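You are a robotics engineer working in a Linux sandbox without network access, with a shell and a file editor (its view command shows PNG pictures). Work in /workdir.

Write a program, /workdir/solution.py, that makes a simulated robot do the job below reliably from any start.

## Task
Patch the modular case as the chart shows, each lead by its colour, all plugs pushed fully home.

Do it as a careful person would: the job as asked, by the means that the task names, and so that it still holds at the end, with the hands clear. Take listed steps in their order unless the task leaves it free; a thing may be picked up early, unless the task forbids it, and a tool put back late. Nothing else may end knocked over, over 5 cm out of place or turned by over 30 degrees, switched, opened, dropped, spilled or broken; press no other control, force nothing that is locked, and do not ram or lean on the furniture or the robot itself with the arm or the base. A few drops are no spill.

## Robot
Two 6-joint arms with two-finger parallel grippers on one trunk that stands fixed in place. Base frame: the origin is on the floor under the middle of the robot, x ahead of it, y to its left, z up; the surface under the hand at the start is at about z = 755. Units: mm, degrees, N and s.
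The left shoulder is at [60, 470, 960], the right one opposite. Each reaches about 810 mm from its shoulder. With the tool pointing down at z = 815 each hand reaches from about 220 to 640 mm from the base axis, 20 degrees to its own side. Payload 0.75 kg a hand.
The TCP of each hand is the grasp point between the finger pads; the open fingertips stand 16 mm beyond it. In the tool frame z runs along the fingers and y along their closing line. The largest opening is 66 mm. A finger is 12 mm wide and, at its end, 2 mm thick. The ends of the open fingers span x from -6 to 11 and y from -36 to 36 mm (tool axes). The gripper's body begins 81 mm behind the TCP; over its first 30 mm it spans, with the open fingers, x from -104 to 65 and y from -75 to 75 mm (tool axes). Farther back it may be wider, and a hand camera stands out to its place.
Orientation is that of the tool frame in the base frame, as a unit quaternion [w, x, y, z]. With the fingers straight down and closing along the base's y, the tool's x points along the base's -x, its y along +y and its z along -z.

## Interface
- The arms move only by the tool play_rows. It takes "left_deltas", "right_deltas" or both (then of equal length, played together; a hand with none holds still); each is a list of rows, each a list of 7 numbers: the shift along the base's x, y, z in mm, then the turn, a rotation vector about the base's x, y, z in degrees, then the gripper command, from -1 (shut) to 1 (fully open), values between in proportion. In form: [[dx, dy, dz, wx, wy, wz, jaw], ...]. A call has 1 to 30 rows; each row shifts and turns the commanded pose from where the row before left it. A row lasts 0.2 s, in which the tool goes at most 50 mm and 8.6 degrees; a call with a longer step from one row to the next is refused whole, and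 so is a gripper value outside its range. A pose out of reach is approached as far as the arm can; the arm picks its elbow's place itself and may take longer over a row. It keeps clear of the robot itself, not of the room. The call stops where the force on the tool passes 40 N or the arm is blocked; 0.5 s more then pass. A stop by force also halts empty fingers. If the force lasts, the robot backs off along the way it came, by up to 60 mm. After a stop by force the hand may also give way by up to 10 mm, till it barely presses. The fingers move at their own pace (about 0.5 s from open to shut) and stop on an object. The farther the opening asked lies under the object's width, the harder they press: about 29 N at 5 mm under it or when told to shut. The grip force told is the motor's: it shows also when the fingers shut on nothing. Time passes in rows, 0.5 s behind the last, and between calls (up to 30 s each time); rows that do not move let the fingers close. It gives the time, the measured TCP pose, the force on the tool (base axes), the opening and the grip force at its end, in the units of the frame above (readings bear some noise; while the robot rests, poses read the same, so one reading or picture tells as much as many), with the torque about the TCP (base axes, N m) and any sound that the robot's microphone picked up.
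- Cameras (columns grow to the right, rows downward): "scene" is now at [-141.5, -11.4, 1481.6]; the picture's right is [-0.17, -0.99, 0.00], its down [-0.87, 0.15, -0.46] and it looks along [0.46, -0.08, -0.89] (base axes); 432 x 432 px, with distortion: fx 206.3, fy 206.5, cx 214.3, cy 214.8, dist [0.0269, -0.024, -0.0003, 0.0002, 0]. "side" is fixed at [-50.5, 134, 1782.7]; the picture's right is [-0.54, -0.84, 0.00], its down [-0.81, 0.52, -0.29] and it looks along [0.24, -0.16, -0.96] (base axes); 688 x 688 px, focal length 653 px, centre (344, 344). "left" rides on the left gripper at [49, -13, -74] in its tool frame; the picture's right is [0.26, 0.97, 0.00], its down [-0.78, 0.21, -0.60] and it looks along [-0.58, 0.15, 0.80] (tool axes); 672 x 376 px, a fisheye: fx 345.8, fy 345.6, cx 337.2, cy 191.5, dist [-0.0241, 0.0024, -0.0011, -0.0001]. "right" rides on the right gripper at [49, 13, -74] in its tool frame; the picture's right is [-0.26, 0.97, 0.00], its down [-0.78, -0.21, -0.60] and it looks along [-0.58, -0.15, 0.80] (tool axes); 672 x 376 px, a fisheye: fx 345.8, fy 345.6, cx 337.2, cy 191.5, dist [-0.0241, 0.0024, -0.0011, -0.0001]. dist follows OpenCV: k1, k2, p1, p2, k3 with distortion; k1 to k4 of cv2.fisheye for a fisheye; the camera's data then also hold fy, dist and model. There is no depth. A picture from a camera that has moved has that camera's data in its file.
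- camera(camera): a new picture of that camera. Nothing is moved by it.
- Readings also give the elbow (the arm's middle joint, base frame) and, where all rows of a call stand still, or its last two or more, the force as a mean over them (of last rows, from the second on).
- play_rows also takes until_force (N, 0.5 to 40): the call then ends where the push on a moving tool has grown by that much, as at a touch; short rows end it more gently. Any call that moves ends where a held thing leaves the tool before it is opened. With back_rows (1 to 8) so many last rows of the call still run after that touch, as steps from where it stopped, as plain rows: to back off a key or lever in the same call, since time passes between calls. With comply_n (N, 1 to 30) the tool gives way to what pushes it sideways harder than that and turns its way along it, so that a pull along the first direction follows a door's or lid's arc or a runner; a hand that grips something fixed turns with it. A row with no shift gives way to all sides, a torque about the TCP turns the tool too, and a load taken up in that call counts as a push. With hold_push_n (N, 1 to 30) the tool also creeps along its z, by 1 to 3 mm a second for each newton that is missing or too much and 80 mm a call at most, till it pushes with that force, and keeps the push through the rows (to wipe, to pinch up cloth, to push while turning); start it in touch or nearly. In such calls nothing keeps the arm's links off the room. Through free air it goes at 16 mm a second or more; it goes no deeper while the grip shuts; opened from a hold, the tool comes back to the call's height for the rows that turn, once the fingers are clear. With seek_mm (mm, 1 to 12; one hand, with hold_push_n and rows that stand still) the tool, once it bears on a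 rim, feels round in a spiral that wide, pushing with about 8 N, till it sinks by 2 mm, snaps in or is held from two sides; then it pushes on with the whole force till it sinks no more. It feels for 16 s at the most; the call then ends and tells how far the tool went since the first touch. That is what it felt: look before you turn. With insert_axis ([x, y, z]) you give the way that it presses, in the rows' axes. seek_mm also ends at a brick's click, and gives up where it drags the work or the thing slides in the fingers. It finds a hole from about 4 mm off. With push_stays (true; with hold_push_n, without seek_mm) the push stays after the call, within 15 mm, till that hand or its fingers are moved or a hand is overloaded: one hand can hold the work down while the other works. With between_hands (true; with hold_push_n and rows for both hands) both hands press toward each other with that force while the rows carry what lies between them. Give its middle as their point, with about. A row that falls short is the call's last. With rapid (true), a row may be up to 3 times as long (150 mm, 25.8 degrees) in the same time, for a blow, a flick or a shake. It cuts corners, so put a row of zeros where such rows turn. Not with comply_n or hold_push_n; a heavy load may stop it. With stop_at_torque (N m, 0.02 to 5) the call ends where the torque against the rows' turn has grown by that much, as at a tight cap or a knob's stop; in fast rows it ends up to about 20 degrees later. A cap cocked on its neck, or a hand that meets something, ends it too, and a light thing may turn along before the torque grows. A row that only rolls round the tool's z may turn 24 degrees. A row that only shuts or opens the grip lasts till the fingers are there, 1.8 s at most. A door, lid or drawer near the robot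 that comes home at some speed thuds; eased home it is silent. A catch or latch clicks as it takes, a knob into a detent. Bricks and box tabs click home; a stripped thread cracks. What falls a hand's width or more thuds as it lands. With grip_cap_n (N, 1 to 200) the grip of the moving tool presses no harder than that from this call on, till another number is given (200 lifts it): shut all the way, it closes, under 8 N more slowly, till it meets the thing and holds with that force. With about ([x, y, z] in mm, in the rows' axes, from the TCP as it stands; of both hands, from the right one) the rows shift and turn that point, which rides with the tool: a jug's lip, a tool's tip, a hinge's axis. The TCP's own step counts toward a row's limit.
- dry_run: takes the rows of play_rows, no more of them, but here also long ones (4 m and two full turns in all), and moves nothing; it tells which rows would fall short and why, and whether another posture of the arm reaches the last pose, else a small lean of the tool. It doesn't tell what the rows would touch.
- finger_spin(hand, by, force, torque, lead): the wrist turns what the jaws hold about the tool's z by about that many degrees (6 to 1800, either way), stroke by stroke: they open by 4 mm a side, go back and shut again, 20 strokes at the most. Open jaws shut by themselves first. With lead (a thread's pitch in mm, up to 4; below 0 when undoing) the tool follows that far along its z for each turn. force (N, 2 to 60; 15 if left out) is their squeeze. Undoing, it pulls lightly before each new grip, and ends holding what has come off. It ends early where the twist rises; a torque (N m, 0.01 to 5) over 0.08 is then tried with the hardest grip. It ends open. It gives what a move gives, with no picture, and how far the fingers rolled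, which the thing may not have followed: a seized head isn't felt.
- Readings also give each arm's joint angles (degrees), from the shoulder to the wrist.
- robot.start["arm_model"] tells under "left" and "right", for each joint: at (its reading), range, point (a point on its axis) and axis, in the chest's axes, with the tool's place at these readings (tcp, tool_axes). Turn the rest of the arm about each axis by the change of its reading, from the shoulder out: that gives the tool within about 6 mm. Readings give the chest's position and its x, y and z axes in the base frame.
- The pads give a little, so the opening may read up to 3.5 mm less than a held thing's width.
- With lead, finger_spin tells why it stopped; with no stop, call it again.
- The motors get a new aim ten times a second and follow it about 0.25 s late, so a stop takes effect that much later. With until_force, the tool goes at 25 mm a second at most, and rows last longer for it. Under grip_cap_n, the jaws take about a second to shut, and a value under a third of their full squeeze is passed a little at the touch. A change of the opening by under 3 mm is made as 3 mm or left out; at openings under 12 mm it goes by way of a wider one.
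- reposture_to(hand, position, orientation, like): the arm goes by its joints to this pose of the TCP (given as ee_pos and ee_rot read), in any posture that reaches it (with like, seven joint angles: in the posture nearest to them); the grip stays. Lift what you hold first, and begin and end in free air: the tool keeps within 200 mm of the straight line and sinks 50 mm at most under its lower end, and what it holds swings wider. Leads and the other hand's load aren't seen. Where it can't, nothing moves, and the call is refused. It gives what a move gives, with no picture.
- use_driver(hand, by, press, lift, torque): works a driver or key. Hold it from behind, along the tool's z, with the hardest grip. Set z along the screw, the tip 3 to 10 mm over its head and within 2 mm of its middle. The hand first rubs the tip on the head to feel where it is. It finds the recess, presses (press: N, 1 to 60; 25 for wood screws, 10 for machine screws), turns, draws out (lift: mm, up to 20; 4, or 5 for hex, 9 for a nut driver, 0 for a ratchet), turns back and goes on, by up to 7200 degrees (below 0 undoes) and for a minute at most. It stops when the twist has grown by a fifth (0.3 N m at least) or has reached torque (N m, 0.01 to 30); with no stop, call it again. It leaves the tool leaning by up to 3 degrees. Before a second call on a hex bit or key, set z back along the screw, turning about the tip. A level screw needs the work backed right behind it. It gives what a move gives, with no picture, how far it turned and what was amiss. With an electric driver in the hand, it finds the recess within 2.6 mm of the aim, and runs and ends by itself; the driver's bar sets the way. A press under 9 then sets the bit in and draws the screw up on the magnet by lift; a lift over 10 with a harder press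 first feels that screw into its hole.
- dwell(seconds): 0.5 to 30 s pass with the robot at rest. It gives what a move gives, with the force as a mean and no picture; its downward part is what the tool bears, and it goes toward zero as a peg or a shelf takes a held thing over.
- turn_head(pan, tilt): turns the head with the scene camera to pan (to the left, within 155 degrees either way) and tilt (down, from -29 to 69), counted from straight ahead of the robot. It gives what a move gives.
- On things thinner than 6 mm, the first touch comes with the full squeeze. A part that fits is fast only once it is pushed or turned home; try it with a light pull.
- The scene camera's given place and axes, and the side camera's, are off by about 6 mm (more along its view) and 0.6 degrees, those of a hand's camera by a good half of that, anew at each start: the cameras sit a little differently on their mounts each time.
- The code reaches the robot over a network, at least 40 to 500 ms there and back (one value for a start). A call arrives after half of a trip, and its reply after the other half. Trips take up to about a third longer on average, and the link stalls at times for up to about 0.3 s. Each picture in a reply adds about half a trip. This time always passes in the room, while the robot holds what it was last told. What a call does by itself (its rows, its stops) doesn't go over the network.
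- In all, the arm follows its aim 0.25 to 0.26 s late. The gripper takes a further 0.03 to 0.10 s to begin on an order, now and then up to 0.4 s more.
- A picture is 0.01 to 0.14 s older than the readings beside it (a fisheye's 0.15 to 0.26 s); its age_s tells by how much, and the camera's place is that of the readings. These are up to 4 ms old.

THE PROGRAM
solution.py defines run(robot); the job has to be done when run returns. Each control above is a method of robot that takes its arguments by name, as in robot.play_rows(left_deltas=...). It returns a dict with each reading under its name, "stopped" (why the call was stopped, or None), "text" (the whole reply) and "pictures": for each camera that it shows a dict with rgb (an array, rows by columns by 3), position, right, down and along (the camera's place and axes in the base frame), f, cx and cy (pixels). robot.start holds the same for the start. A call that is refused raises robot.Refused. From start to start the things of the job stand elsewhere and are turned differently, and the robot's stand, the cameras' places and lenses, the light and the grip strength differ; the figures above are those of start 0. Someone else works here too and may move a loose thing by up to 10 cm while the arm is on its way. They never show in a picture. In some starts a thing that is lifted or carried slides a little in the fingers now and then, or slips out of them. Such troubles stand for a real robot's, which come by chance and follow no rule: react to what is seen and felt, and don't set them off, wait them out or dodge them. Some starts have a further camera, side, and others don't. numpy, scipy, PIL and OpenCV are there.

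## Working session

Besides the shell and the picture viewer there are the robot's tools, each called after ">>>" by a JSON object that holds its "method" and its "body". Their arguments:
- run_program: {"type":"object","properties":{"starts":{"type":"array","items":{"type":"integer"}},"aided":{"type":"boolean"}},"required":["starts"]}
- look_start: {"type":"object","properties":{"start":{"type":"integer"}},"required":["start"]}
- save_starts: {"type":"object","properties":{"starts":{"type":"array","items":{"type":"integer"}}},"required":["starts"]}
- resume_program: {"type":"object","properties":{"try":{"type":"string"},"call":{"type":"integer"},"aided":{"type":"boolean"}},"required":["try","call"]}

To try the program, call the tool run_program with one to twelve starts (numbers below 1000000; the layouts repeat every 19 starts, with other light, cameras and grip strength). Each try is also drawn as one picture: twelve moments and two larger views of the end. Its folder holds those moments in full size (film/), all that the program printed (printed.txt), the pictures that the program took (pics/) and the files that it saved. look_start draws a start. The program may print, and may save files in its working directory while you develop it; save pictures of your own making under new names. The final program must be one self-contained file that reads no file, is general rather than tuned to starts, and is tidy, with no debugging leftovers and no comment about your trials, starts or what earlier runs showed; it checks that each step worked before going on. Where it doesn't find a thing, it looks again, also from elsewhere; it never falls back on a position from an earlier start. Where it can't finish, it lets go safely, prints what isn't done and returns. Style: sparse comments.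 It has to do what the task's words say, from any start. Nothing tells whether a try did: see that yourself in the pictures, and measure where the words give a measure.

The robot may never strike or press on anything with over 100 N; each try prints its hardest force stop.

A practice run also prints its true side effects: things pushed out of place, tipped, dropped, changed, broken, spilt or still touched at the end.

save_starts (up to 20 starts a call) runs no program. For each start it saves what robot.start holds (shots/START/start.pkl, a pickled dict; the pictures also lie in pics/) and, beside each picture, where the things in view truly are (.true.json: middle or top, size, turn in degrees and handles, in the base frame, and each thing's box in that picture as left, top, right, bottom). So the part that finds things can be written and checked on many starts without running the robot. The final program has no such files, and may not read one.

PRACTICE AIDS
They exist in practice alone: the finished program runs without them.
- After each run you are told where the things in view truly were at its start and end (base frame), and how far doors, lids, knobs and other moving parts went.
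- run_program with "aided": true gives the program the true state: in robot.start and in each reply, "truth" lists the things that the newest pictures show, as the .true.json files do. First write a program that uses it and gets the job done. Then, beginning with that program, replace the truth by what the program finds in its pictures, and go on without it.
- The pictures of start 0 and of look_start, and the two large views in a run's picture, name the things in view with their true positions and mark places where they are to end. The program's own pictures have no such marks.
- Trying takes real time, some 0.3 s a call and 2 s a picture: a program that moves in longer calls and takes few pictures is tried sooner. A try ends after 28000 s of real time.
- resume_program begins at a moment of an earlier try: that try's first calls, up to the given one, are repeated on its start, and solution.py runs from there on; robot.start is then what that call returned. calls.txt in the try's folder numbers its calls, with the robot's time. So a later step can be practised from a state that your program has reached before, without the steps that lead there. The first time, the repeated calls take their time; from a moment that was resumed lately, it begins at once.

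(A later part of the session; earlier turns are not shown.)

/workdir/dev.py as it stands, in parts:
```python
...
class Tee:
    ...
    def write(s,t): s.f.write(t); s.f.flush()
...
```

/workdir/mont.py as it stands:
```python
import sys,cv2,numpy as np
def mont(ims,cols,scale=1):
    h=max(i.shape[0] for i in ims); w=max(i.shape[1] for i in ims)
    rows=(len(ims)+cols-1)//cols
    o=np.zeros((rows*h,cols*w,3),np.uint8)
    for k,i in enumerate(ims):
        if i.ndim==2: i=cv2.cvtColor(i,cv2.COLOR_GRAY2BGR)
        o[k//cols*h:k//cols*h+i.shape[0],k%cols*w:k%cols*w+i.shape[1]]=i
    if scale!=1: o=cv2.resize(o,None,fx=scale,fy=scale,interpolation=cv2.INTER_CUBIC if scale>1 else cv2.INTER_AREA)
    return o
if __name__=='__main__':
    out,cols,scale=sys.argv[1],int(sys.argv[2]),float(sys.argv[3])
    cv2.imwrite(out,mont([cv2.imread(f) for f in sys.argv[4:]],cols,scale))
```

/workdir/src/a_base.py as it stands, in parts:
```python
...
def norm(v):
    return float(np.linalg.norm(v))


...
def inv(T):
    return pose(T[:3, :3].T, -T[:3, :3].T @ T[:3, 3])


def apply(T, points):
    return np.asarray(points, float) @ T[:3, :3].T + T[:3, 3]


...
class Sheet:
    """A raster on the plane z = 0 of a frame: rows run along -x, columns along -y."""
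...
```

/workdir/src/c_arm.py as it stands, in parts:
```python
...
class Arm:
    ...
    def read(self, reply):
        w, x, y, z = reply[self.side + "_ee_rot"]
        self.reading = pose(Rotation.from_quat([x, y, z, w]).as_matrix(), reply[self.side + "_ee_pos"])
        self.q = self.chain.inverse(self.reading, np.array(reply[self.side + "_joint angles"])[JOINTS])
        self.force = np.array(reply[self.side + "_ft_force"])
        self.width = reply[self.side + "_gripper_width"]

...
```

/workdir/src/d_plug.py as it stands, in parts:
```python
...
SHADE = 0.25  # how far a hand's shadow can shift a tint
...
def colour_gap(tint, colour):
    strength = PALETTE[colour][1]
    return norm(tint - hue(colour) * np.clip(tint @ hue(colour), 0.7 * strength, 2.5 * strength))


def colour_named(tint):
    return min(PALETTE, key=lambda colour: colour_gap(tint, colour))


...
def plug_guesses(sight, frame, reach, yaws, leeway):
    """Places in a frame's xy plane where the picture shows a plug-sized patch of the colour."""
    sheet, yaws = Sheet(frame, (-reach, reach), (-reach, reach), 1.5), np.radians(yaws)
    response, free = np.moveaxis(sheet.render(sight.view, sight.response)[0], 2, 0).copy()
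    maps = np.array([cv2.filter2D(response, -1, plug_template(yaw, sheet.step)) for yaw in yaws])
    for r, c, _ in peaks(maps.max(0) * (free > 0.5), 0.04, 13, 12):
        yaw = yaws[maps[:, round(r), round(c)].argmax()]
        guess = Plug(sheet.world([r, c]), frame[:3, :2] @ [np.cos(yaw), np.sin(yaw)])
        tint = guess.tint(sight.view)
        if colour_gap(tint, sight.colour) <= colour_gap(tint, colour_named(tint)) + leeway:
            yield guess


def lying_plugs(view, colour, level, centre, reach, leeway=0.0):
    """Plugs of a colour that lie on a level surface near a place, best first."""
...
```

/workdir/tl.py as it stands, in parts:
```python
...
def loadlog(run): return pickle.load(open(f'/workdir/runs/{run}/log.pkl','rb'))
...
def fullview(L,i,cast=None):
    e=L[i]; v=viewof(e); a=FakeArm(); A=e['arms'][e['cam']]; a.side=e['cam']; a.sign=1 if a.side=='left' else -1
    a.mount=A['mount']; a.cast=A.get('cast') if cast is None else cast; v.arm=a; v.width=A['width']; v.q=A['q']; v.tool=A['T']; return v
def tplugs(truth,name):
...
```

```bash
cd /workdir && cat dev.py tl.py sh.py e15.py e14.py mk.sh o.sh; ls; ls runs | tail -30
```

```text
import pickle,time
np.set_printoptions(precision=1,suppress=True,linewidth=200)
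LOG=[]; CALLS=[]; DEV=dict(truth=None,verbose=True)
class Spy:
    def __init__(s,robot): s._r=robot; s.start=robot.start; s.Refused=robot.Refused; s.n=0; s.t=0; DEV['truth']=robot.start.get('truth'); DEV['spy']=s
    def __getattr__(s,name):
        def call(**kw):
            L=getattr(s._r,name)(**kw); s.n+=1; s.t=L.get('time',s.t)
            CALLS.append((s.n,name,kw,{k:v for k,v in L.items() if k not in('pictures','truth')}))
            if name=='camera':
                DEV['truth']=L.get('truth'); DEV['shot']=L['pictures'][kw['camera']]
            else:
                extra=[l[:230] for l in L['text'].split('\n') if not l.startswith(('time','left_','right_','chest','head','left joints','right joints','stops so far'))]
                if extra: print(f'   >>#{s.n}',extra)
            return L
        return call
_move,_look,_jaws=Rig.move,Rig.look,Rig.jaws
def move(s,goals,*a,**k):
    r=_move(s,goals,*a,**k)
    if DEV['verbose']:
        for arm,T in goals.items(): print(f"#{s.robot.n} t={s.robot.t} {arm.side[0]} {arm.T[:3,3]} miss={gap(arm.T,T)} F={arm.force} w={arm.width} q={arm.q.round().astype(int)}")
    return r
def note(cam,v,rig,**kw):
    sh=dict(DEV['shot']); sh['jpg']=cv2.imencode('.jpg',sh.pop('rgb')[...,::-1],[cv2.IMWRITE_JPEG_QUALITY,98,cv2.IMWRITE_JPEG_SAMPLING_FACTOR,cv2.IMWRITE_JPEG_SAMPLING_FACTOR_444])[1]
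    import traceback; who=[f.name for f in traceback.extract_stack()[:-2]][-3:]
    LOG.append(dict(cam=cam,name='/'.join(who),shot=sh,T=v.T.copy(),T0=v.T.copy(),call=rig.robot.n,time=rig.robot.t,truth=DEV['truth'],arms={a.side:dict(T=a.T,q=a.q,bias=a.bias,mount=a.mount,width=a.width,opening=a.opening,cast=getattr(a,'cast',None)) for a in rig.arms},**kw))
    if 0: print(f'   pic {len(LOG)-1} {cam} {who[-1]}')
def look(s,arm):
    v=_look(s,arm); note(arm.side,v,s); return v
def fmt(p): return f'[{p.score:.2f} c={p.centre} ax={p.axis.round(2).tolist()}]'
def vs_truth(p,colour):
    P=true_plugs(colour)
    if not P: return ''
    c,d,tilt=min(P,key=lambda k:norm(k[0]-p.centre)); return f'| T z={c[2]:.0f} err={p.centre+10*p.axis-c} tilt {angle(p.axis,-UP):.1f}/{tilt}'+('' if d is None else f' dir {angle(d,p.axis):.1f}')
class Pk(pickle.Pickler):
    def persistent_id(s,o):
        if isinstance(o,type) and globals().get(o.__name__) is o and o.__module__==Job.__module__: return o.__name__
        if isinstance(o,Spy): return 'spy'
class Upk(pickle.Unpickler):
    def persistent_load(s,n): return DEV['spy'] if n=='spy' else globals()[n]
def checkpoint(j):
    keep=j.sights; j.sights={a:[] for a in keep}
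    with open(f'ck_{j.rig.robot.n}.pkl','wb') as f: Pk(f).dump(j)
    j.sights=keep
def jnote(s,what,*a):
    head=f'#{s.rig.robot.n} t={s.rig.robot.t:.0f} p{len(LOG)-1} {what}'
    if what=='state':
        DEV['colour']=a[0]; checkpoint(s); print(head,a[0],[x.side[0] for x in s.held],[k for k,c in s.site.seated.items() if c==a[0]])
    elif what=='held':
        arm,p,alone,n=a; colour=DEV['colour']; w=p.moved(arm.T); LOG[-1]['plug']=(w.centre,w.axis); LOG[-1]['colour']=colour; LOG[-1]['inhand']=(p.centre,p.axis)
        print(head,arm.side[0],f'{p.score:.2f} n{n} slant {slant_of(p):.1f} c={p.centre} tip={p.tip} (alone {alone.score:.2f} {slant_of(alone):.1f} {norm(alone.tip-p.tip):.1f}) w={arm.width}',vs_truth(w,colour))
    elif what in('hanging','near','there','lying','standing'):
        arm,colour,p=a[:3]; LOG[-1]['plug']=(p.centre,p.axis); LOG[-1]['colour']=colour; print(head,fmt(p),vs_truth(p,colour),*a[3:])
    else: print(head,*a)
Job.note=jnote
def jaws(s,arm,o):
    _jaws(s,arm,o)
    if DEV['verbose']: print(f'#{s.robot.n} jaws {arm.side[0]} {o} -> {arm.width}')
Rig.move,Rig.look,Rig.jaws=move,look,jaws
def snap(rig,cam):
    v=View(rig.robot.camera(camera=cam)['pictures'][cam]); note(cam,v,rig); return v
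def dump():
    pickle.dump(LOG,open('log.pkl','wb'))
def true_plugs(name):
    P=[t for t in DEV['truth'] or [] if t['name']==name+' modular plug']; L=[t for t in DEV['truth'] or [] if t['name']==name+' modular lead']
    out=[]
    for t in P:
        c=np.array(t['centre']); d=None
        if L:
            rear=min(np.array(L[0]['corners']),key=lambda k:abs(norm(k-c)-33))
            if abs(norm(rear-c)-33)<3: d=unit(c-rear)
        out.append((c,d,t['tilt']))
    return out
def tr(name): print('   T',name,[(c,None if d is None else d.round(2).tolist(),t) for c,d,t in true_plugs(name)])
_follow=Rig.follow; STEPS=[]
def follow(s,paths,*a,**k):
    pre={arm:(arm.q.copy(),arm.heading.copy(),arm.aim.copy(),arm.chain.inverse(p[-1],arm.q+arm.bias)-arm.bias) for arm,p in paths.items()}
    try: return _follow(s,paths,*a,**k)
    finally:
        for arm,(q,h,aim,goal) in pre.items(): STEPS.append(dict(n=s.robot.n,side=arm.side,q0=q,h0=h,aim0=aim,goal=goal,q1=arm.q.copy(),h1=arm.heading.copy(),free=k.get('free',True),rows=len(paths[arm]),F=arm.force))
Rig.follow=follow
class Tee:
    def __init__(s): s.f=open('out.txt','w')
    def write(s,t): s.f.write(t); s.f.flush()
    def flush(s): pass
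RESUME=None
def run(robot):
    import sys,traceback
    t0=time.time(); DEV['verbose']=False; spy=Spy(robot); old=sys.stdout; sys.stdout=Tee(); end='ok'
    try:
        if RESUME: j=Upk(open(RESUME,'rb')).load(); spy.n=int(RESUME.split('_')[-1][:-4]); j.rig.resting=False
        else: j=Job(spy)
        main(j)
    except Setback as e: end=f'SETBACK {e}'
    except Exception: end=traceback.format_exc()[-600:]
    finally: print(end); sys.stdout=old; dump(); pickle.dump(STEPS,open('steps.pkl','wb')); pickle.dump(CALLS,open('calls.pkl','wb')); print(end,'sim',spy.t,'wall',round(time.time()-t0))
import glob,pickle,json,time,sys,os
for f in sorted(glob.glob('/workdir/src/[a-y]_*.py')): exec(compile(open(f).read(),f,'exec'))
from mont import mont
np.set_printoptions(precision=2,suppress=True,linewidth=200)
def loadv(path):
    p=json.load(open(path[:-4]+'.json')); p['rgb']=cv2.imread(path)[...,::-1].copy(); return View(p)
def save(path,rgb): cv2.imwrite(path,np.ascontiguousarray(rgb[...,::-1]) if rgb.ndim==3 else rgb)
def quatR(q): return Rotation.from_quat([q[1],q[2],q[3],q[0]]).as_matrix()
OFF={0:(0,0),1:(50,-50),2:(50,50),3:(50,0),4:(50,-100),5:(100,50),6:(100,50),7:(0,-150),8:(-50,-100),9:(0,0),10:(150,0),11:(150,0),12:(100,50),13:(50,-50),14:(-50,-50),15:(50,50),16:(0,-50),17:(50,-100),18:(0,0)}
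def loadlog(run): return pickle.load(open(f'/workdir/runs/{run}/log.pkl','rb'))
def viewof(e,key='T'):
    sh=dict(e['shot'])
    if 'rgb' not in sh: sh['rgb']=cv2.imdecode(sh['jpg'],1)[...,::-1].copy()
    v=View(sh); v.T=e[key]; return v
class FakeArm: pass
def fullview(L,i,cast=None):
    e=L[i]; v=viewof(e); a=FakeArm(); A=e['arms'][e['cam']]; a.side=e['cam']; a.sign=1 if a.side=='left' else -1
    a.mount=A['mount']; a.cast=A.get('cast') if cast is None else cast; v.arm=a; v.width=A['width']; v.q=A['q']; v.tool=A['T']; return v
def tplugs(truth,name):
    P=[t for t in truth or [] if t['name']==name+' modular plug']; L=[t for t in truth or [] if t['name']==name+' modular lead']; out=[]
    for t in P:
        c=np.array(t['centre']); d=None
        if L and 'corners' in L[0]:
            rear=min(np.array(L[0]['corners']),key=lambda k:abs(norm(k-c)-33))
            if abs(norm(rear-c)-33)<3: d=unit(c-rear)
        out.append((c,d,t['tilt']))
    return out
def drawplug(im,v,p,col=(0,255,0)):
    pts=placed(p.outline(v.eye)[0],v.eye,p.centre[None],p.axis[None])[0]
    for u in v.project(pts): cv2.circle(im,tuple(int(round(x*16)) for x in u),10,col,-1,cv2.LINE_AA,4)
from tl import *
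L=loadlog(sys.argv[1])
idx=eval(sys.argv[2]); cols=int(sys.argv[3]) if len(sys.argv)>3 else 3; sc=float(sys.argv[4]) if len(sys.argv)>4 else 1
ims=[]
for i in idx:
    if i>=len(L): continue
    e=L[i]; v=viewof(e); im=v.rgb[...,::-1].copy()
    for pts in e.get('draw',[]):
        for p in v.project(pts,e['T0'] if e.get('raw') else None): cv2.circle(im,tuple(int(round(x*16)) for x in p),12,(0,255,0),-1,cv2.LINE_AA,4)
    if 'plug' in e: v.T=e['T0']; drawplug(im,v,Plug(*e['plug']))
    if e['cam'] in('left','right'): im=cv2.rotate(im,cv2.ROTATE_180)
    else: im=cv2.resize(im,(376,376),interpolation=cv2.INTER_AREA) if len(sys.argv)<=5 else im
    cv2.putText(im,f"{i} {e['cam']} {e['name'].split('/')[-1]}",(5,18),0,.6,(0,255,255),2); ims.append(im)
cv2.imwrite('v/a.png',mont(ims,cols,sc)); print(len(L))
def main(j):
    j.marked=marked=j.prepare(); print(marked,j.panel.T[:3,3])
    print({c:[round(p.score,2) for p in P] for c,P in j.loose.items()})
    try: j.work(marked)
    finally: snap(j.rig,'scene')
RESUME='/workdir/runs/013_start0/ck_113.pkl'
def main(j):
    j.work({c:j.marked[c] for c in ('orange','white')})
    snap(j.rig,'scene')
#!/bin/bash
cat src/[a-y]_*.py "$@" > solution.py
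#!/bin/bash
# o.sh RUN [grep pattern]
sed 's/\[ */[/g; s/  */ /g' runs/$1/out.txt | grep -E "${2:-.}" | cut -c1-${3:-200}
an2.py
ba0.pkl
ba0.py
cal.pkl
dev.py
dev2.py
devlib.py
e1.py
e10.py
e11.py
e12.py
e13.py
e14.py
e15.py
e2.py
e3.py
e4.py
e5.py
e6.py
e7.py
e8.py
e9.py
geo.py
held.py
mk.sh
mont.py
o.sh
pics
plot.py
runs
sh.py
shots
solution.py
src
start0
t1.py
t10.py
t11.py
t12.py
t13.py
t14.py
t15.py
t16.py
t17.py
t18.py
t19.py
t2.py
t20.py
t21.py
t22.py
t23.py
t24.py
t25.py
t3.py
t4.py
t5.py
t6.py
t7.py
t8.py
t9.py
tl.py
v
009_start3
009_start9
010_start0
010_start10
010_start12
010_start14
010_start18
010_start3
010_start7
010_start9
011_start0
011_start10
011_start12
011_start14
011_start18
011_start7
012_start0
012_start12
013_start0
013_start12
013_start18
013_start7
014_start0
015_start0
016_start0
016_start10
016_start12
016_start3
016_start7
016_start8
```

```bash
cd /workdir && ls runs/016_start0 runs/016_start0/film | head -60; ./o.sh 016_start0 "state|standing|lead:|SETBACK" 160
```

```text
runs/016_start0:
calls.pkl
calls.txt
ck_114.pkl
ck_146.pkl
ck_180.pkl
ck_195.pkl
ck_228.pkl
ck_263.pkl
ck_295.pkl
ck_310.pkl
ck_350.pkl
ck_382.pkl
ck_410.pkl
ck_425.pkl
ck_458.pkl
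ck_487.pkl
ck_525.pkl
ck_571.pkl
ck_62.pkl
ck_77.pkl
film
film.png
log.pkl
out.txt
pics
printed.txt
solution.py
steps.pkl

runs/016_start0/film:
00_0s.png
01_37s.png
02_64s.png
03_104s.png
04_132s.png
05_185s.png
06_232s.png
07_325s.png
08_403s.png
09_553s.png
10_646s.png
11_696s.png
#62 t=87 p18 state orange [] []
#77 t=104 p21 state orange ['l'] []
#114 t=153 p32 state orange ['l', 'r'] []
#144 t=185 p37 standing [0.52 c=[290.8 -30.8 819.1] ax=[0.0, 0.02, -1.0]] | T z=812 err=[3.8 -0.6 -2.9] tilt 1.3/0 dir 3.0 [0.1 0.7 -33.4]
#146 t=190 p37 state orange ['r'] [(0, 3)]
#178 t=223 p42 standing [0.54 c=[289.9 -190.1 820.9] ax=[-0.0, -0.03, -1.0]] | T z=812 err=[2.9 -0.4 -1.1] tilt 1.6/0 dir 1.6 [0. -1. -31.2]
#180 t=227 p42 state white [] []
#195 t=244 p45 state white ['r'] []
#228 t=289 p55 state white ['r', 'l'] []
#261 t=325 p60 standing [0.33 c=[332.8 -30.9 822. ] ax=[0.01, 0.01, -1.0]] | T z=812 err=[3.8 -0.8 0. ] tilt 0.7/0 dir 0.7 [0.1 0.4 -29.8]
#263 t=329 p60 state white ['l'] [(1, 3)]
#293 t=360 p65 standing [0.30 c=[290.2 9.6 822.2] ax=[0.01, -0.01, -1.0]] | T z=812 err=[3.3 -0.5 0.2] tilt 0.7/1 dir 1.4 [0.2 -0.5 -30.6]
#295 t=364 p65 state blue [] []
#310 t=381 p68 state blue ['r'] []
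#350 t=432 p81 state blue ['r', 'l'] []
#380 t=465 p86 standing [0.54 c=[331.6 -191. 821.2] ax=[-0.01, 0.01, -1.0]] | T z=812 err=[2.5 -0.9 -0.8] tilt 0.8/0 dir 0.8 [-0.8 0.1 -30.5]
#382 t=469 p86 state blue ['l'] [(1, 7)]
#408 t=496 p91 standing [0.55 c=[290.5 -110.8 820.6] ax=[-0.01, 0.03, -1.0]] | T z=812 err=[3.4 -0.6 -1.4] tilt 1.7/1 dir 1.7 [-0.5 1.1 -31.4]
#410 t=501 p91 state green [] []
#425 t=518 p94 state green ['l'] []
#458 t=563 p104 state green ['l', 'r'] []
green lead: the robot stopped: stopped in row 2 (right hand): the force on the tool passed its limit at 40 N (the readings are from after the stop); the command
#487 t=597 p107 state green ['l', 'r'] []
green lead: the robot stopped: stopped in row 2 (right hand): the force on the tool passed its limit at 42 N (the readings are from after the stop); the command
#525 t=636 p112 state green ['l', 'r'] []
green lead: the plug is not seen in the fingers
#571 t=685 p120 state green ['l', 'r'] []
green lead: the plug is not seen in the fingers
SETBACK the plug is not seen in the fingers
```

View /workdir/start0/pics/000_side.png

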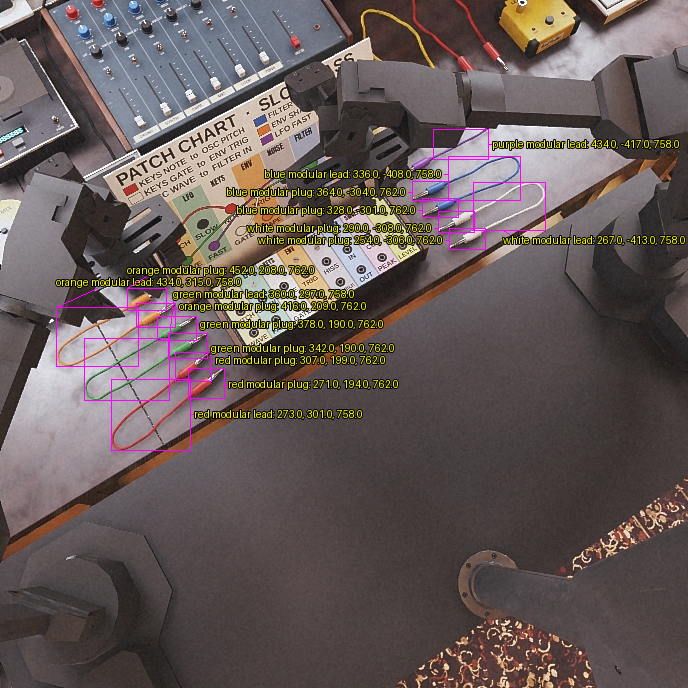

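View /workdir/runs/016_start0/film.png

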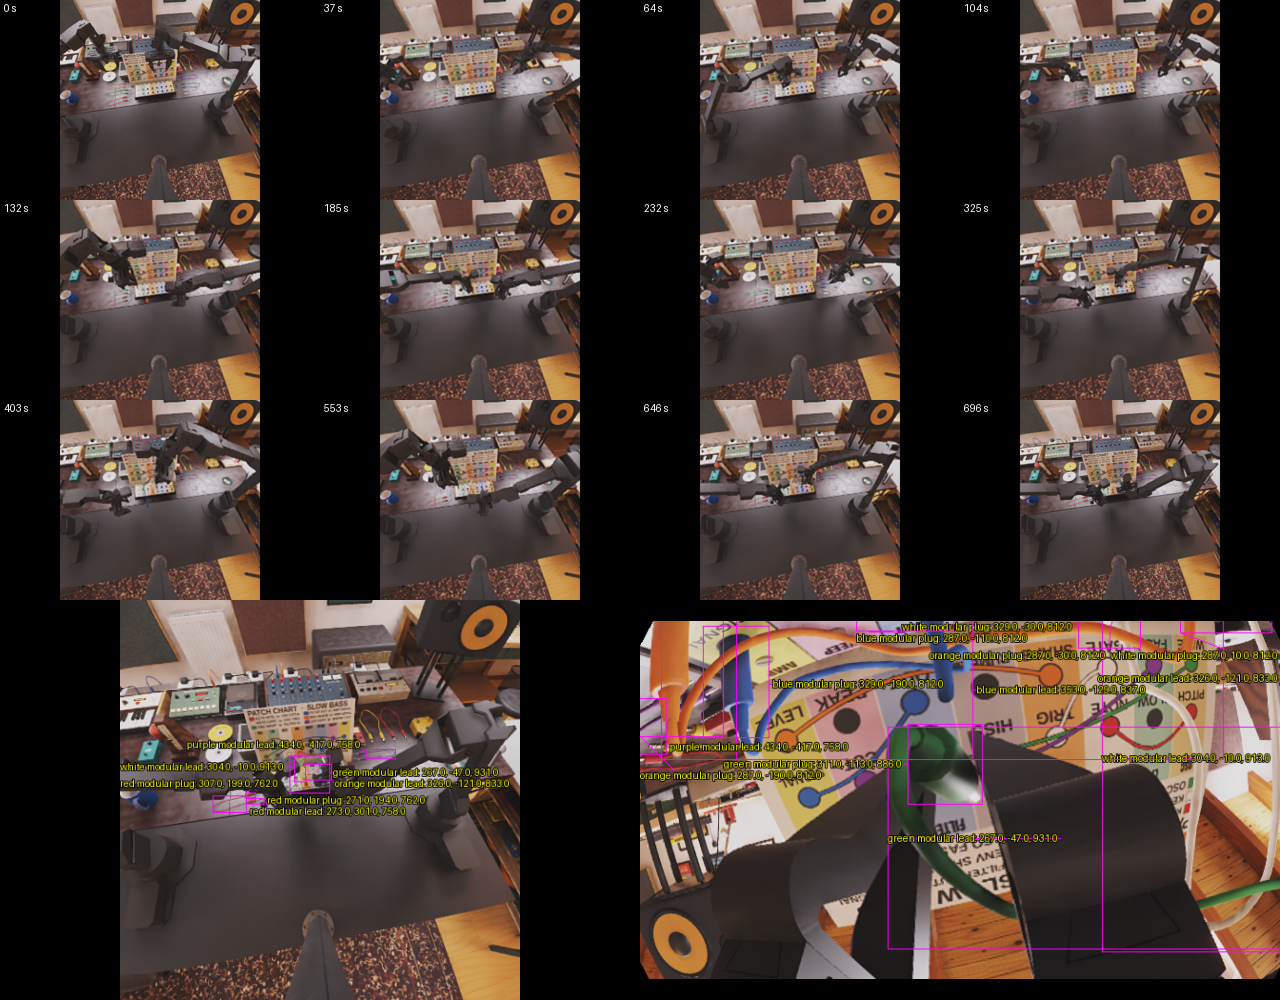

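```bash
cd /workdir && cat > t26.py <<'E'
from tl import *
L=loadlog(sys.argv[1])
last={}
for i,e in enumerate(L):
    for t in e['truth'] or []:
        if 'lead' in t['name']:
            c=np.array(t['centre'])
            if c[2]>790 and (t['name'] not in last or norm(c-last[t['name']])>12):
                last[t['name']]=c
                if c[2]<965 and abs(c[0]-307)<150: print(i,e['call'],e['name'].split('/')[-2:],t['name'].split()[0],c)
print([t for t in L[70]['truth'] if 'lead' in t['name']][:2])
E
python3 t26.py 016_start0 | cut -c1-420
```

```text
22 83 ['pivot', 'measure'] orange [326. 230. 836.]
35 129 ['enter', 'measure'] orange [ 246. -103.  947.]
36 140 ['insert', 'measure'] orange [246. -98. 931.]
38 150 ['enter', 'measure'] orange [ 283. -102.  928.]
40 158 ['enter', 'measure'] orange [ 285. -109.  914.]
46 201 ['pivot', 'measure'] white [ 348. -348.  830.]
56 232 ['enter', 'measure'] white [255.  41. 956.]
58 241 ['enter', 'measure'] white [257.  37. 937.]
58 241 ['enter', 'measure'] orange [ 285. -115.  903.]
59 257 ['insert', 'measure'] white [257.  33. 921.]
59 257 ['insert', 'measure'] orange [ 271. -115.  895.]
61 267 ['enter', 'measure'] white [315. -33. 931.]
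61 267 ['enter', 'measure'] orange [ 283. -113.  902.]
63 277 ['enter', 'measure'] white [310. -21. 923.]
64 289 ['insert', 'measure'] white [305. -16. 909.]
69 316 ['pivot', 'measure'] blue [ 369. -347.  842.]
82 354 ['enter', 'measure'] blue [280. -93. 939.]
84 362 ['enter', 'measure'] blue [281. -95. 919.]
85 376 ['insert', 'measure'] blue [280. -96. 903.]
87 386 ['enter', 'measure'] blue [ 353. -131.  909.]
87 386 ['enter', 'measure'] orange [ 304. -117.  894.]
90 404 ['insert', 'measure'] blue [ 342. -128.  896.]
90 404 ['insert', 'measure'] orange [ 317. -116.  890.]
91 408 ['advance', 'insert'] white [307.  -1. 913.]
95 431 ['pivot', 'measure'] green [369. 247. 834.]
105 462 ['enter', 'measure'] green [265. -34. 960.]
106 465 ['enter', 'measure'] blue [ 350. -125.  881.]
106 465 ['enter', 'measure'] orange [ 326. -116.  878.]
107 472 ['enter', 'measure'] green [266. -45. 942.]
107 472 ['enter', 'measure'] blue [ 353. -124.  869.]
108 491 ['enter', 'measure'] green [285. -48. 945.]
108 491 ['enter', 'measure'] blue [ 356. -128.  852.]
108 491 ['enter', 'measure'] orange [ 331. -121.  861.]
109 494 ['enter', 'measure'] green [286. -51. 924.]
109 494 ['enter', 'measure'] blue [ 352. -127.  830.]
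109 494 ['enter', 'measure'] orange [ 326. -120.  839.]
113 529 ['enter', 'measure'] green [280. -60. 930.]
114 532 ['enter', 'measure'] green [271. -76. 920.]
115 537 ['enter', 'measure'] green [282. -54. 917.]
116 540 ['enter', 'measure'] green [272. -72. 911.]
118 550 ['enter', 'measure'] green [280. -56. 920.]
119 556 ['enter', 'measure'] green [271. -72. 905.]
120 569 ['insert', 'measure'] green [268. -71. 886.]
121 575 ['enter', 'measure'] green [267. -47. 931.]
[{'name': 'red modular lead', 'centre': [273.0, 301.0, 758.0], 'corners': [[273.0, 362.0, 757.0], [250.0, 357.0, 757.0], [266.0, 226.0, 762.0], [302.0, 232.0, 762.0]], 'top_z': 762.0}, {'name': 'white modular lead', 'centre': [303.0, -10.0, 913.0], 'corners': [[287.0, 11.0, 845.0], [285.0, 11.0, 864.0], [306.0, -35.0, 954.0], [329.0, -30.0, 864.0]], 'top_z': 973.0}]
```

```bash
cd /workdir && ./o.sh 016_start7 "state|standing|insert|lead:|SETBACK|drift|>>" 170 | sed -n 1,32p
```

```text
#62 t=101 p18 state orange [] []
#77 t=121 p21 state orange ['l'] []
 >>#85 ['left hand out of reach, approached as far as the arm can: row 12 (row 12: joint 5 at its end (1 is at the shoulder); short by 6.0 mm and 1.0 degrees)']
#118 t=184 p35 state orange ['l', 'r'] []
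#118 t=184 p35 insert left orange (0, 2) -70 18.531014283271247 False
#122 t=193 p36 drift 15 [0.5 -0.1 0.2]
#125 t=196 p37 drift 13 [0.6 -0.4 0.1]
#140 t=216 p40 standing [0.60 c=[283.3 -152.6 835.8] ax=[0.0, -0.01, -1.0]] | T z=829 err=[-0.7 -2.6 -3.2] tilt 0.4/1 dir 1.4 [0.6 -1.2 -14.6]
#142 t=222 p40 state orange ['r'] [(0, 2)]
#142 t=222 p40 insert right orange (0, 3) 90 18.855492381492468 True
#146 t=228 p41 drift 12 [0.3 -0.1 -0.2]
#149 t=231 p42 drift 11 [0.7 -0.3 -0.4]
 >>#163 ['heard: snap']
#171 t=258 p45 standing [0.51 c=[282.9 -191.6 820.1] ax=[0.01, 0.01, -1.0]] | T z=812 err=[-2. -1.5 -1.9] tilt 0.8/0 [0.6 0.7 -30.8]
#173 t=263 p45 state orange [] [(0, 2), (0, 3)]
#177 t=269 p46 standing [0.47 c=[282.4 -152.6 838.4] ax=[0.02, 0.06, -1.0]] | T z=829 err=[-1.4 -2. -0.6] tilt 3.5/1 dir 5.3 [-0.1 2.1 -12. ]
#185 t=280 p47 state orange ['r'] [(0, 3)]
#185 t=280 p47 insert right orange (0, 7) 70 20.0 True
#189 t=287 p48 drift 0 [0. 0. 0.]
#192 t=290 p49 drift 0 [0. 0. 0.]
#200 t=300 p51 drift 0 [0. 0. 0.]
#210 t=311 p53 drift 0 [0. 0. 0.]
#221 t=323 p55 drift 0 [0. 0. 0.]
#233 t=336 p57 drift 0 [0. 0. 0.]
#245 t=349 p59 drift 0 [0. 0. 0.]
orange lead: the pin did not go into its jack
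#256 t=364 p60 state orange ['r'] [(0, 3)]
#256 t=364 p60 insert right orange (1, 1) 20 6.264862748974451 False
#260 t=371 p61 drift 0 [0. 0. 0.]
#263 t=375 p62 drift 0 [0. 0. 0.]
#273 t=386 p64 drift 0 [0. 0. 0.]
#283 t=397 p66 drift 0 [0. 0. 0.]
```

```bash
cd /workdir && ./o.sh 016_start8 "insert|push|>>" 260 | sed -n 1,20p
```

```text
#119 t=154 p34 insert left orange (0, 3) -70 18.722257819811716 True
#148 t=183 p39 push 6 2.0 [0.4 -1. -5.8] [0.6 -3.2 -2.2] 
#149 t=184 p39 push 9 2.0 [0.8 -0.9 -5.8] [3.9 -14.5 -0.2] 
#150 t=185 p39 push 9 5.0 [0.5 -0.2 -9.5] [4.5 -18.5 0.7] 
#151 t=186 p39 push 13 5.0 [0.5 -0.2 -13.1] [0.9 -1.8 10.7] 
#152 t=187 p39 push 16 5.0 [0.4 -0.2 -16. ] [2.5 -4.8 11.3] 
#153 t=188 p39 push 19 5.0 [0.5 -0.3 -18.5] [3.3 -7.1 11.7] 
#154 t=189 p39 push 22 5.0 [0.7 -1. -19.4] [3.8 -10.1 14.4] 
#155 t=190 p39 push 22 8.0 [0.7 -1.2 -20.4] [2.6 -4.5 16.2] 
#156 t=191 p39 push 23 11.0 [0.9 -1.6 -21.1] [4.2 -10.9 21.6] 
#157 t=192 p39 push 24 14.0 [0.5 -1.4 -21.2] [-1.3 9.9 18.6] 
 >>#158 ["left hand out of reach, approached as far as the arm can: row 2 (row 2: the arm would meet the robot's body; short by 6.0 mm and 1.0 degrees)"]
#158 t=193 p39 push 24 17.0 [0.5 -1.4 -21.2] [2.8 -7.6 21.8] 
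 >>#159 ["left hand out of reach, approached as far as the arm can: row 1 (row 1: the arm would meet the robot's body; short by 46.0 mm and 5.0 degrees)"]
#159 t=194 p39 push 24 20.0 [0.5 -1.4 -21.2] [3.4 -7.2 20.8] 
 >>#160 ["left hand out of reach, approached as far as the arm can: row 1 (row 1: the arm would meet the robot's body; short by 26.0 mm and 3.0 degrees)"]
#160 t=194 p39 push 24 23.0 [0.5 -1.4 -21.2] [4. -8. 20.9] 
 >>#161 ["left hand out of reach, approached as far as the arm can: row 1 (row 1: the arm would meet the robot's body; short by 27.0 mm and 3.0 degrees)"]
#161 t=195 p39 push 24 26.0 [0.5 -1.4 -21.2] [3.5 -7.7 21.1] 
 >>#162 ["left hand out of reach, approached as far as the arm can: row 1 (row 1: the arm would meet the robot's body; short by 31.0 mm and 3.0 degrees)"]
```

```bash
cd /workdir && python3 sh.py 016_start7 "[45,46,47,48]" 2 1
```

```text
86
```

View /workdir/v/a.png

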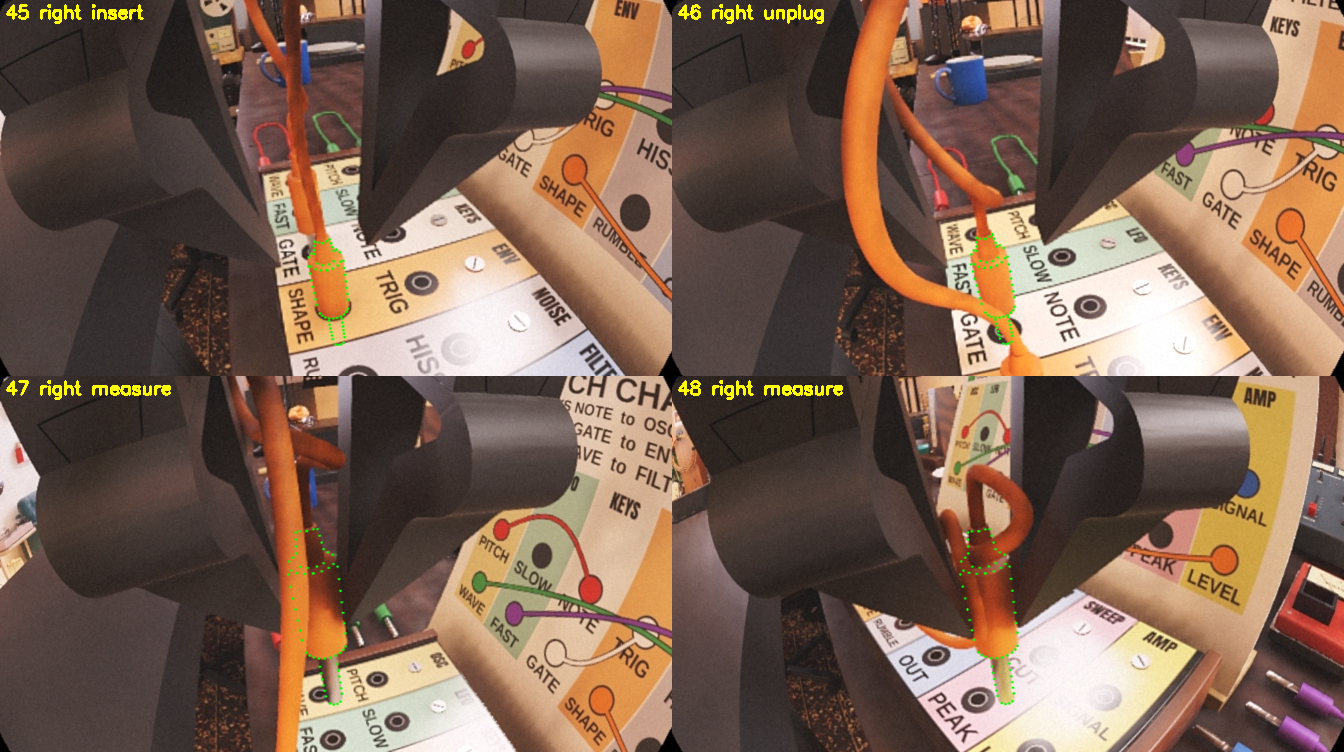

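```bash
cd /workdir && ./o.sh 016_start12 "." 170 | sed -n 1,22p; cat > t27.py <<'E'
from tl import *
L=loadlog('016_start12')
for i,e in enumerate(L):
    P=tplugs(e['truth'],'orange')
    if P and ('fetch' in e['name'] or 'survey' in e['name']): print(i,e['call'],e['name'].split('/')[-1],[tuple(c) for c,d,t in P], e['arms'][e['cam']]['T'][:3,3])
E
python3 t27.py | sed 's/np.float64//g'; grep -v "^ *$" runs/016_start12/printed.txt | tail -5 | cut -c1-300
```

```text
#30 t=46 p8 calibrated left 9 2 9 [-0.1 0.1 -0.2 -2.3 1.4 -1.7] [0.6 0.2 0.2 0.1 0.1 0.4]
#61 t=100 p18 calibrated right 9 1 18 [1.6 0.2 0.5 -3.2 -1.8 -4.4] [0.1 0.2 0.2 0.1 0.1 0.3]
{'green': [(0, 0), (1, 5)], 'purple': [(0, 1), (1, 6)], 'white': [(0, 2), (1, 3)], 'orange': [(0, 3), (0, 7)], 'blue': [(0, 5), (1, 7)], 'red': [(1, 0), (1, 2)]} [395.6 1
{'red': [0.59, 0.58], 'orange': [0.51, 0.51], 'yellow': [], 'green': [0.57, 0.56], 'blue': [0.56, 0.55], 'purple': [0.56, 0.5], 'white': [0.66, 0.65]}
#65 t=114 p19 state orange [] []
orange lead: the plug is no longer where it was seen
#78 t=141 p21 state orange [] []
orange lead: the plug is no longer where it was seen
#95 t=179 p24 state orange [] []
orange lead: the plug is no longer where it was seen
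#113 t=218 p27 state orange [] []
orange lead: the plug is no longer where it was seen
SETBACK the plug is no longer where it was seen
9 33 survey [((516.0), (259.0), (762.0)), ((552.0), (258.0), (762.0))] [446.71 328.87 935.23]
19 64 survey [((516.0), (259.0), (762.0)), ((552.0), (258.0), (762.0))] [ 445.75 -293.48  932.4 ]
20 69 fetch [((516.0), (259.0), (762.0)), ((552.0), (258.0), (762.0))] [553.51 284.19 833.4 ]
21 72 fetch [((516.0), (259.0), (762.0)), ((552.0), (258.0), (762.0))] [546.38 278.36 797.16]
22 81 survey [((516.0), (259.0), (762.0)), ((552.0), (258.0), (762.0))] [444.19 323.59 922.99]
23 86 fetch [((516.0), (259.0), (762.0)), ((552.0), (258.0), (762.0))] [547.61 277.37 833.45]
24 89 fetch [((516.0), (259.0), (762.0)), ((552.0), (258.0), (762.0))] [548.96 277.29 797.21]
25 98 survey [((516.0), (259.0), (762.0)), ((552.0), (258.0), (762.0))] [442.77 322.81 923.39]
26 104 fetch [((516.0), (259.0), (762.0)), ((552.0), (258.0), (762.0))] [547.34 278.28 829.86]
27 107 fetch [((516.0), (259.0), (762.0)), ((552.0), (258.0), (762.0))] [545.45 276.3  792.1 ]
28 116 survey [((516.0), (259.0), (762.0)), ((552.0), (258.0), (762.0))] [443.22 324.14 921.88]
29 122 fetch [((516.0), (259.0), (762.0)), ((552.0), (258.0), (762.0))] [548.05 278.79 829.57]
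30 125 fetch [((516.0), (259.0), (762.0)), ((552.0), (258.0), (762.0))] [544.92 276.28 793.29]
SETBACK the plug is no longer where it was seen sim 242.6 wall 215
```

```bash
cd /workdir && python3 - <<'E'
import re
s=open('src/d_plug.py').read()
s=s.replace('''    sheet, yaws = Sheet(frame, (-reach, reach), (-reach, reach), 1.5), np.radians(yaws)
''','''    extent = (-reach - 25, reach + 25)
    sheet, yaws = Sheet(frame, extent, extent, 1.5), np.radians(yaws)
''').replace('''        if colour_gap(tint, sight.colour) <= colour_gap(tint, colour_named(tint)) + leeway:
''','''        near = np.abs(apply(inv(frame), guess.centre)).max() < reach
        if near and colour_gap(tint, sight.colour) <= colour_gap(tint, colour_named(tint)) + leeway:
''')
open('/tmp/d_new.py','w').write(s)
E
cat > t27.py <<'E'
from tl import *
L=loadlog('016_start12')
for rep in (0,1):
  if rep: exec(open('/tmp/d_new.py').read())
  for i in (20,23,26,29):
    p=lying_plugs(fullview(L,i),'orange',755,np.array([550,269,762.]),40,SHADE); p=min(p,key=lambda p:abs(p.centre[0]-552))
    q=lying_plugs(fullview(L,i+1),'orange',755,p.centre,15,SHADE)
    print(rep,i,p.centre,round(p.score,2),[(k.centre,round(k.score,2)) for k in q])
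E
python3 t27.py; for s in 0 3 7 8 10; do echo $s $(./o.sh 016_start$s "entered" | awk '{printf "%.1f ", $NF}'); done; ./o.sh 016_start0 "." 190 | awk '/p104 state/{f=1} f' | grep -E "held|entered|drift|insert" | head -12; ./o.sh 016_start0 "there" 200
```

```text
0 20 [548.36 270.4  761.75] 0.59 []
0 23 [548.23 270.61 761.68] 0.6 []
0 26 [548.07 270.51 761.6 ] 0.6 []
0 29 [548.24 270.26 761.72] 0.59 []
1 20 [548.35 270.4  761.75] 0.59 [(array([548.22, 270.55, 761.39]), 0.59)]
1 23 [548.23 270.61 761.66] 0.6 [(array([548.06, 270.7 , 761.54]), 0.6)]
1 26 [548.07 270.53 761.66] 0.6 [(array([548.1 , 270.61, 761.77]), 0.59)]
1 29 [548.23 270.26 761.69] 0.59 [(array([547.99, 270.52, 761.51]), 0.6)]
0 6.2 8.6 8.3 4.9 5.9 5.2 3.7 0.4 3.4 -3.7 -3.9 6.2
3 5.1
7 6.2 5.8 0.9 1.0 0.1 0.4 0.2 0.3 -0.9 -0.9 -0.8 -1.2 -1.4 -1.2 -1.2 -1.3 1.0 2.7
8 2.6 3.3
10 3.2
#458 t=563 p104 insert right green (1, 5) 120 16.536248216365834 True
#462 t=570 p105 held r 0.57 n2 slant 23.3 c=[-1.8 -0. 13.8] tip=[16. 0.1 55.1] (alone 0.54 24.0 1.0) w=12.4 | T z=869 err=[3.8 -0.3 -0.5] tilt 0.4/0 dir 0.4
#462 t=570 p105 drift 8 [-0.2 0.3 -0.1]
#465 t=572 p106 held r 0.52 n1 slant 35.3 c=[-3.4 -0.4 17.7] tip=[22.6 1.8 54.3] (alone 0.52 35.3 0.0) w=12.4 | T z=853 err=[2.9 -0.1 -3.4] tilt 12.5/0 dir 12.5
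#465 t=572 p106 drift 8 [0.1 0.4 -0.1]
#472 t=579 p107 held r 0.43 n2 slant 30.9 c=[-2.7 -0.4 17.2] tip=[20.4 0.5 55.8] (alone 0.46 24.7 4.2) w=12.4 | T z=841 err=[2.9 0.7 -2.6] tilt 4.9/12
#472 t=579 p107 entered 3.6693981832177087
#487 t=597 p107 insert right green (1, 5) 110 18.0 True
#491 t=601 p108 held r 0.47 n1 slant 43.3 c=[-7.8 -0.2 -1.5] tip=[23.1 -1.3 31.3] (alone 0.47 43.3 0.0) w=12.7 | T z=889 err=[3. 0.1 -1.3] tilt 12.5/59
#491 t=601 p108 drift 10 [0. 0.2 -0.3]
#494 t=604 p109 held r 0.44 n1 slant 45.3 c=[-4.7 -1.5 3. ] tip=[27.3 -2.1 34.6] (alone 0.44 45.3 0.0) w=12.7 | T z=855 err=[4.5 2. -7.2] tilt 2.4/71
#494 t=604 p109 drift 12 [-0.1 -0.2 -0. ]
#109 t=147 p30 there [0.65 c=[163.6 21.2 910.6] ax=[-0.04, 0.05, -1.0]] | T z=900 err=[4.2 -0.3 0.6] tilt 3.8/3 [2.3 12.6 14.2] 1.0
#223 t=283 p53 there [0.64 c=[151.5 -8.7 904.2] ax=[-0.01, -0.05, -1.0]] | T z=895 err=[3.4 0.8 -0.8] tilt 3.1/3 [0.6 -12.2 18.1] -1.0
#345 t=426 p79 there [0.71 c=[129.4 -6.6 902.3] ax=[0.0, -0.03, -1.0]] | T z=894 err=[3.4 -1. -1.7] tilt 1.9/3 [3.5 12.2 17.6] 1.0
#453 t=557 p102 there [0.65 c=[135.9 8. 897.9] ax=[-0.0, 0.04, -1.0]] | T z=887 err=[4.9 1.4 0.9] tilt 2.4/3 [1.4 -13.2 16.3] -1.0
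```

```bash
cd /workdir && cp /tmp/d_new.py src/d_plug.py && python3 sh.py 016_start0 "[103,105,106,107]" 2 1; ./o.sh 016_start0 "p10[2-4] held" 200
```

```text
123
#457 t=563 p103 held r 0.62 n1 slant 22.8 c=[-1.3 0.1 13. ] tip=[16.2 0.1 54.5] (alone 0.62 22.8 0.0) w=12.4 | T z=944 err=[4.6 0.4 0.6] tilt 3.7/4 dir 0.2
#458 t=563 p104 held l 0.68 n2 slant 22.7 c=[-0.3 0.3 13. ] tip=[17.1 0.7 54.5] (alone 0.66 22.7 0.1) w=12.7 | T z=944 err=[3.3 -0.7 -1.5] tilt 3.6/4
```

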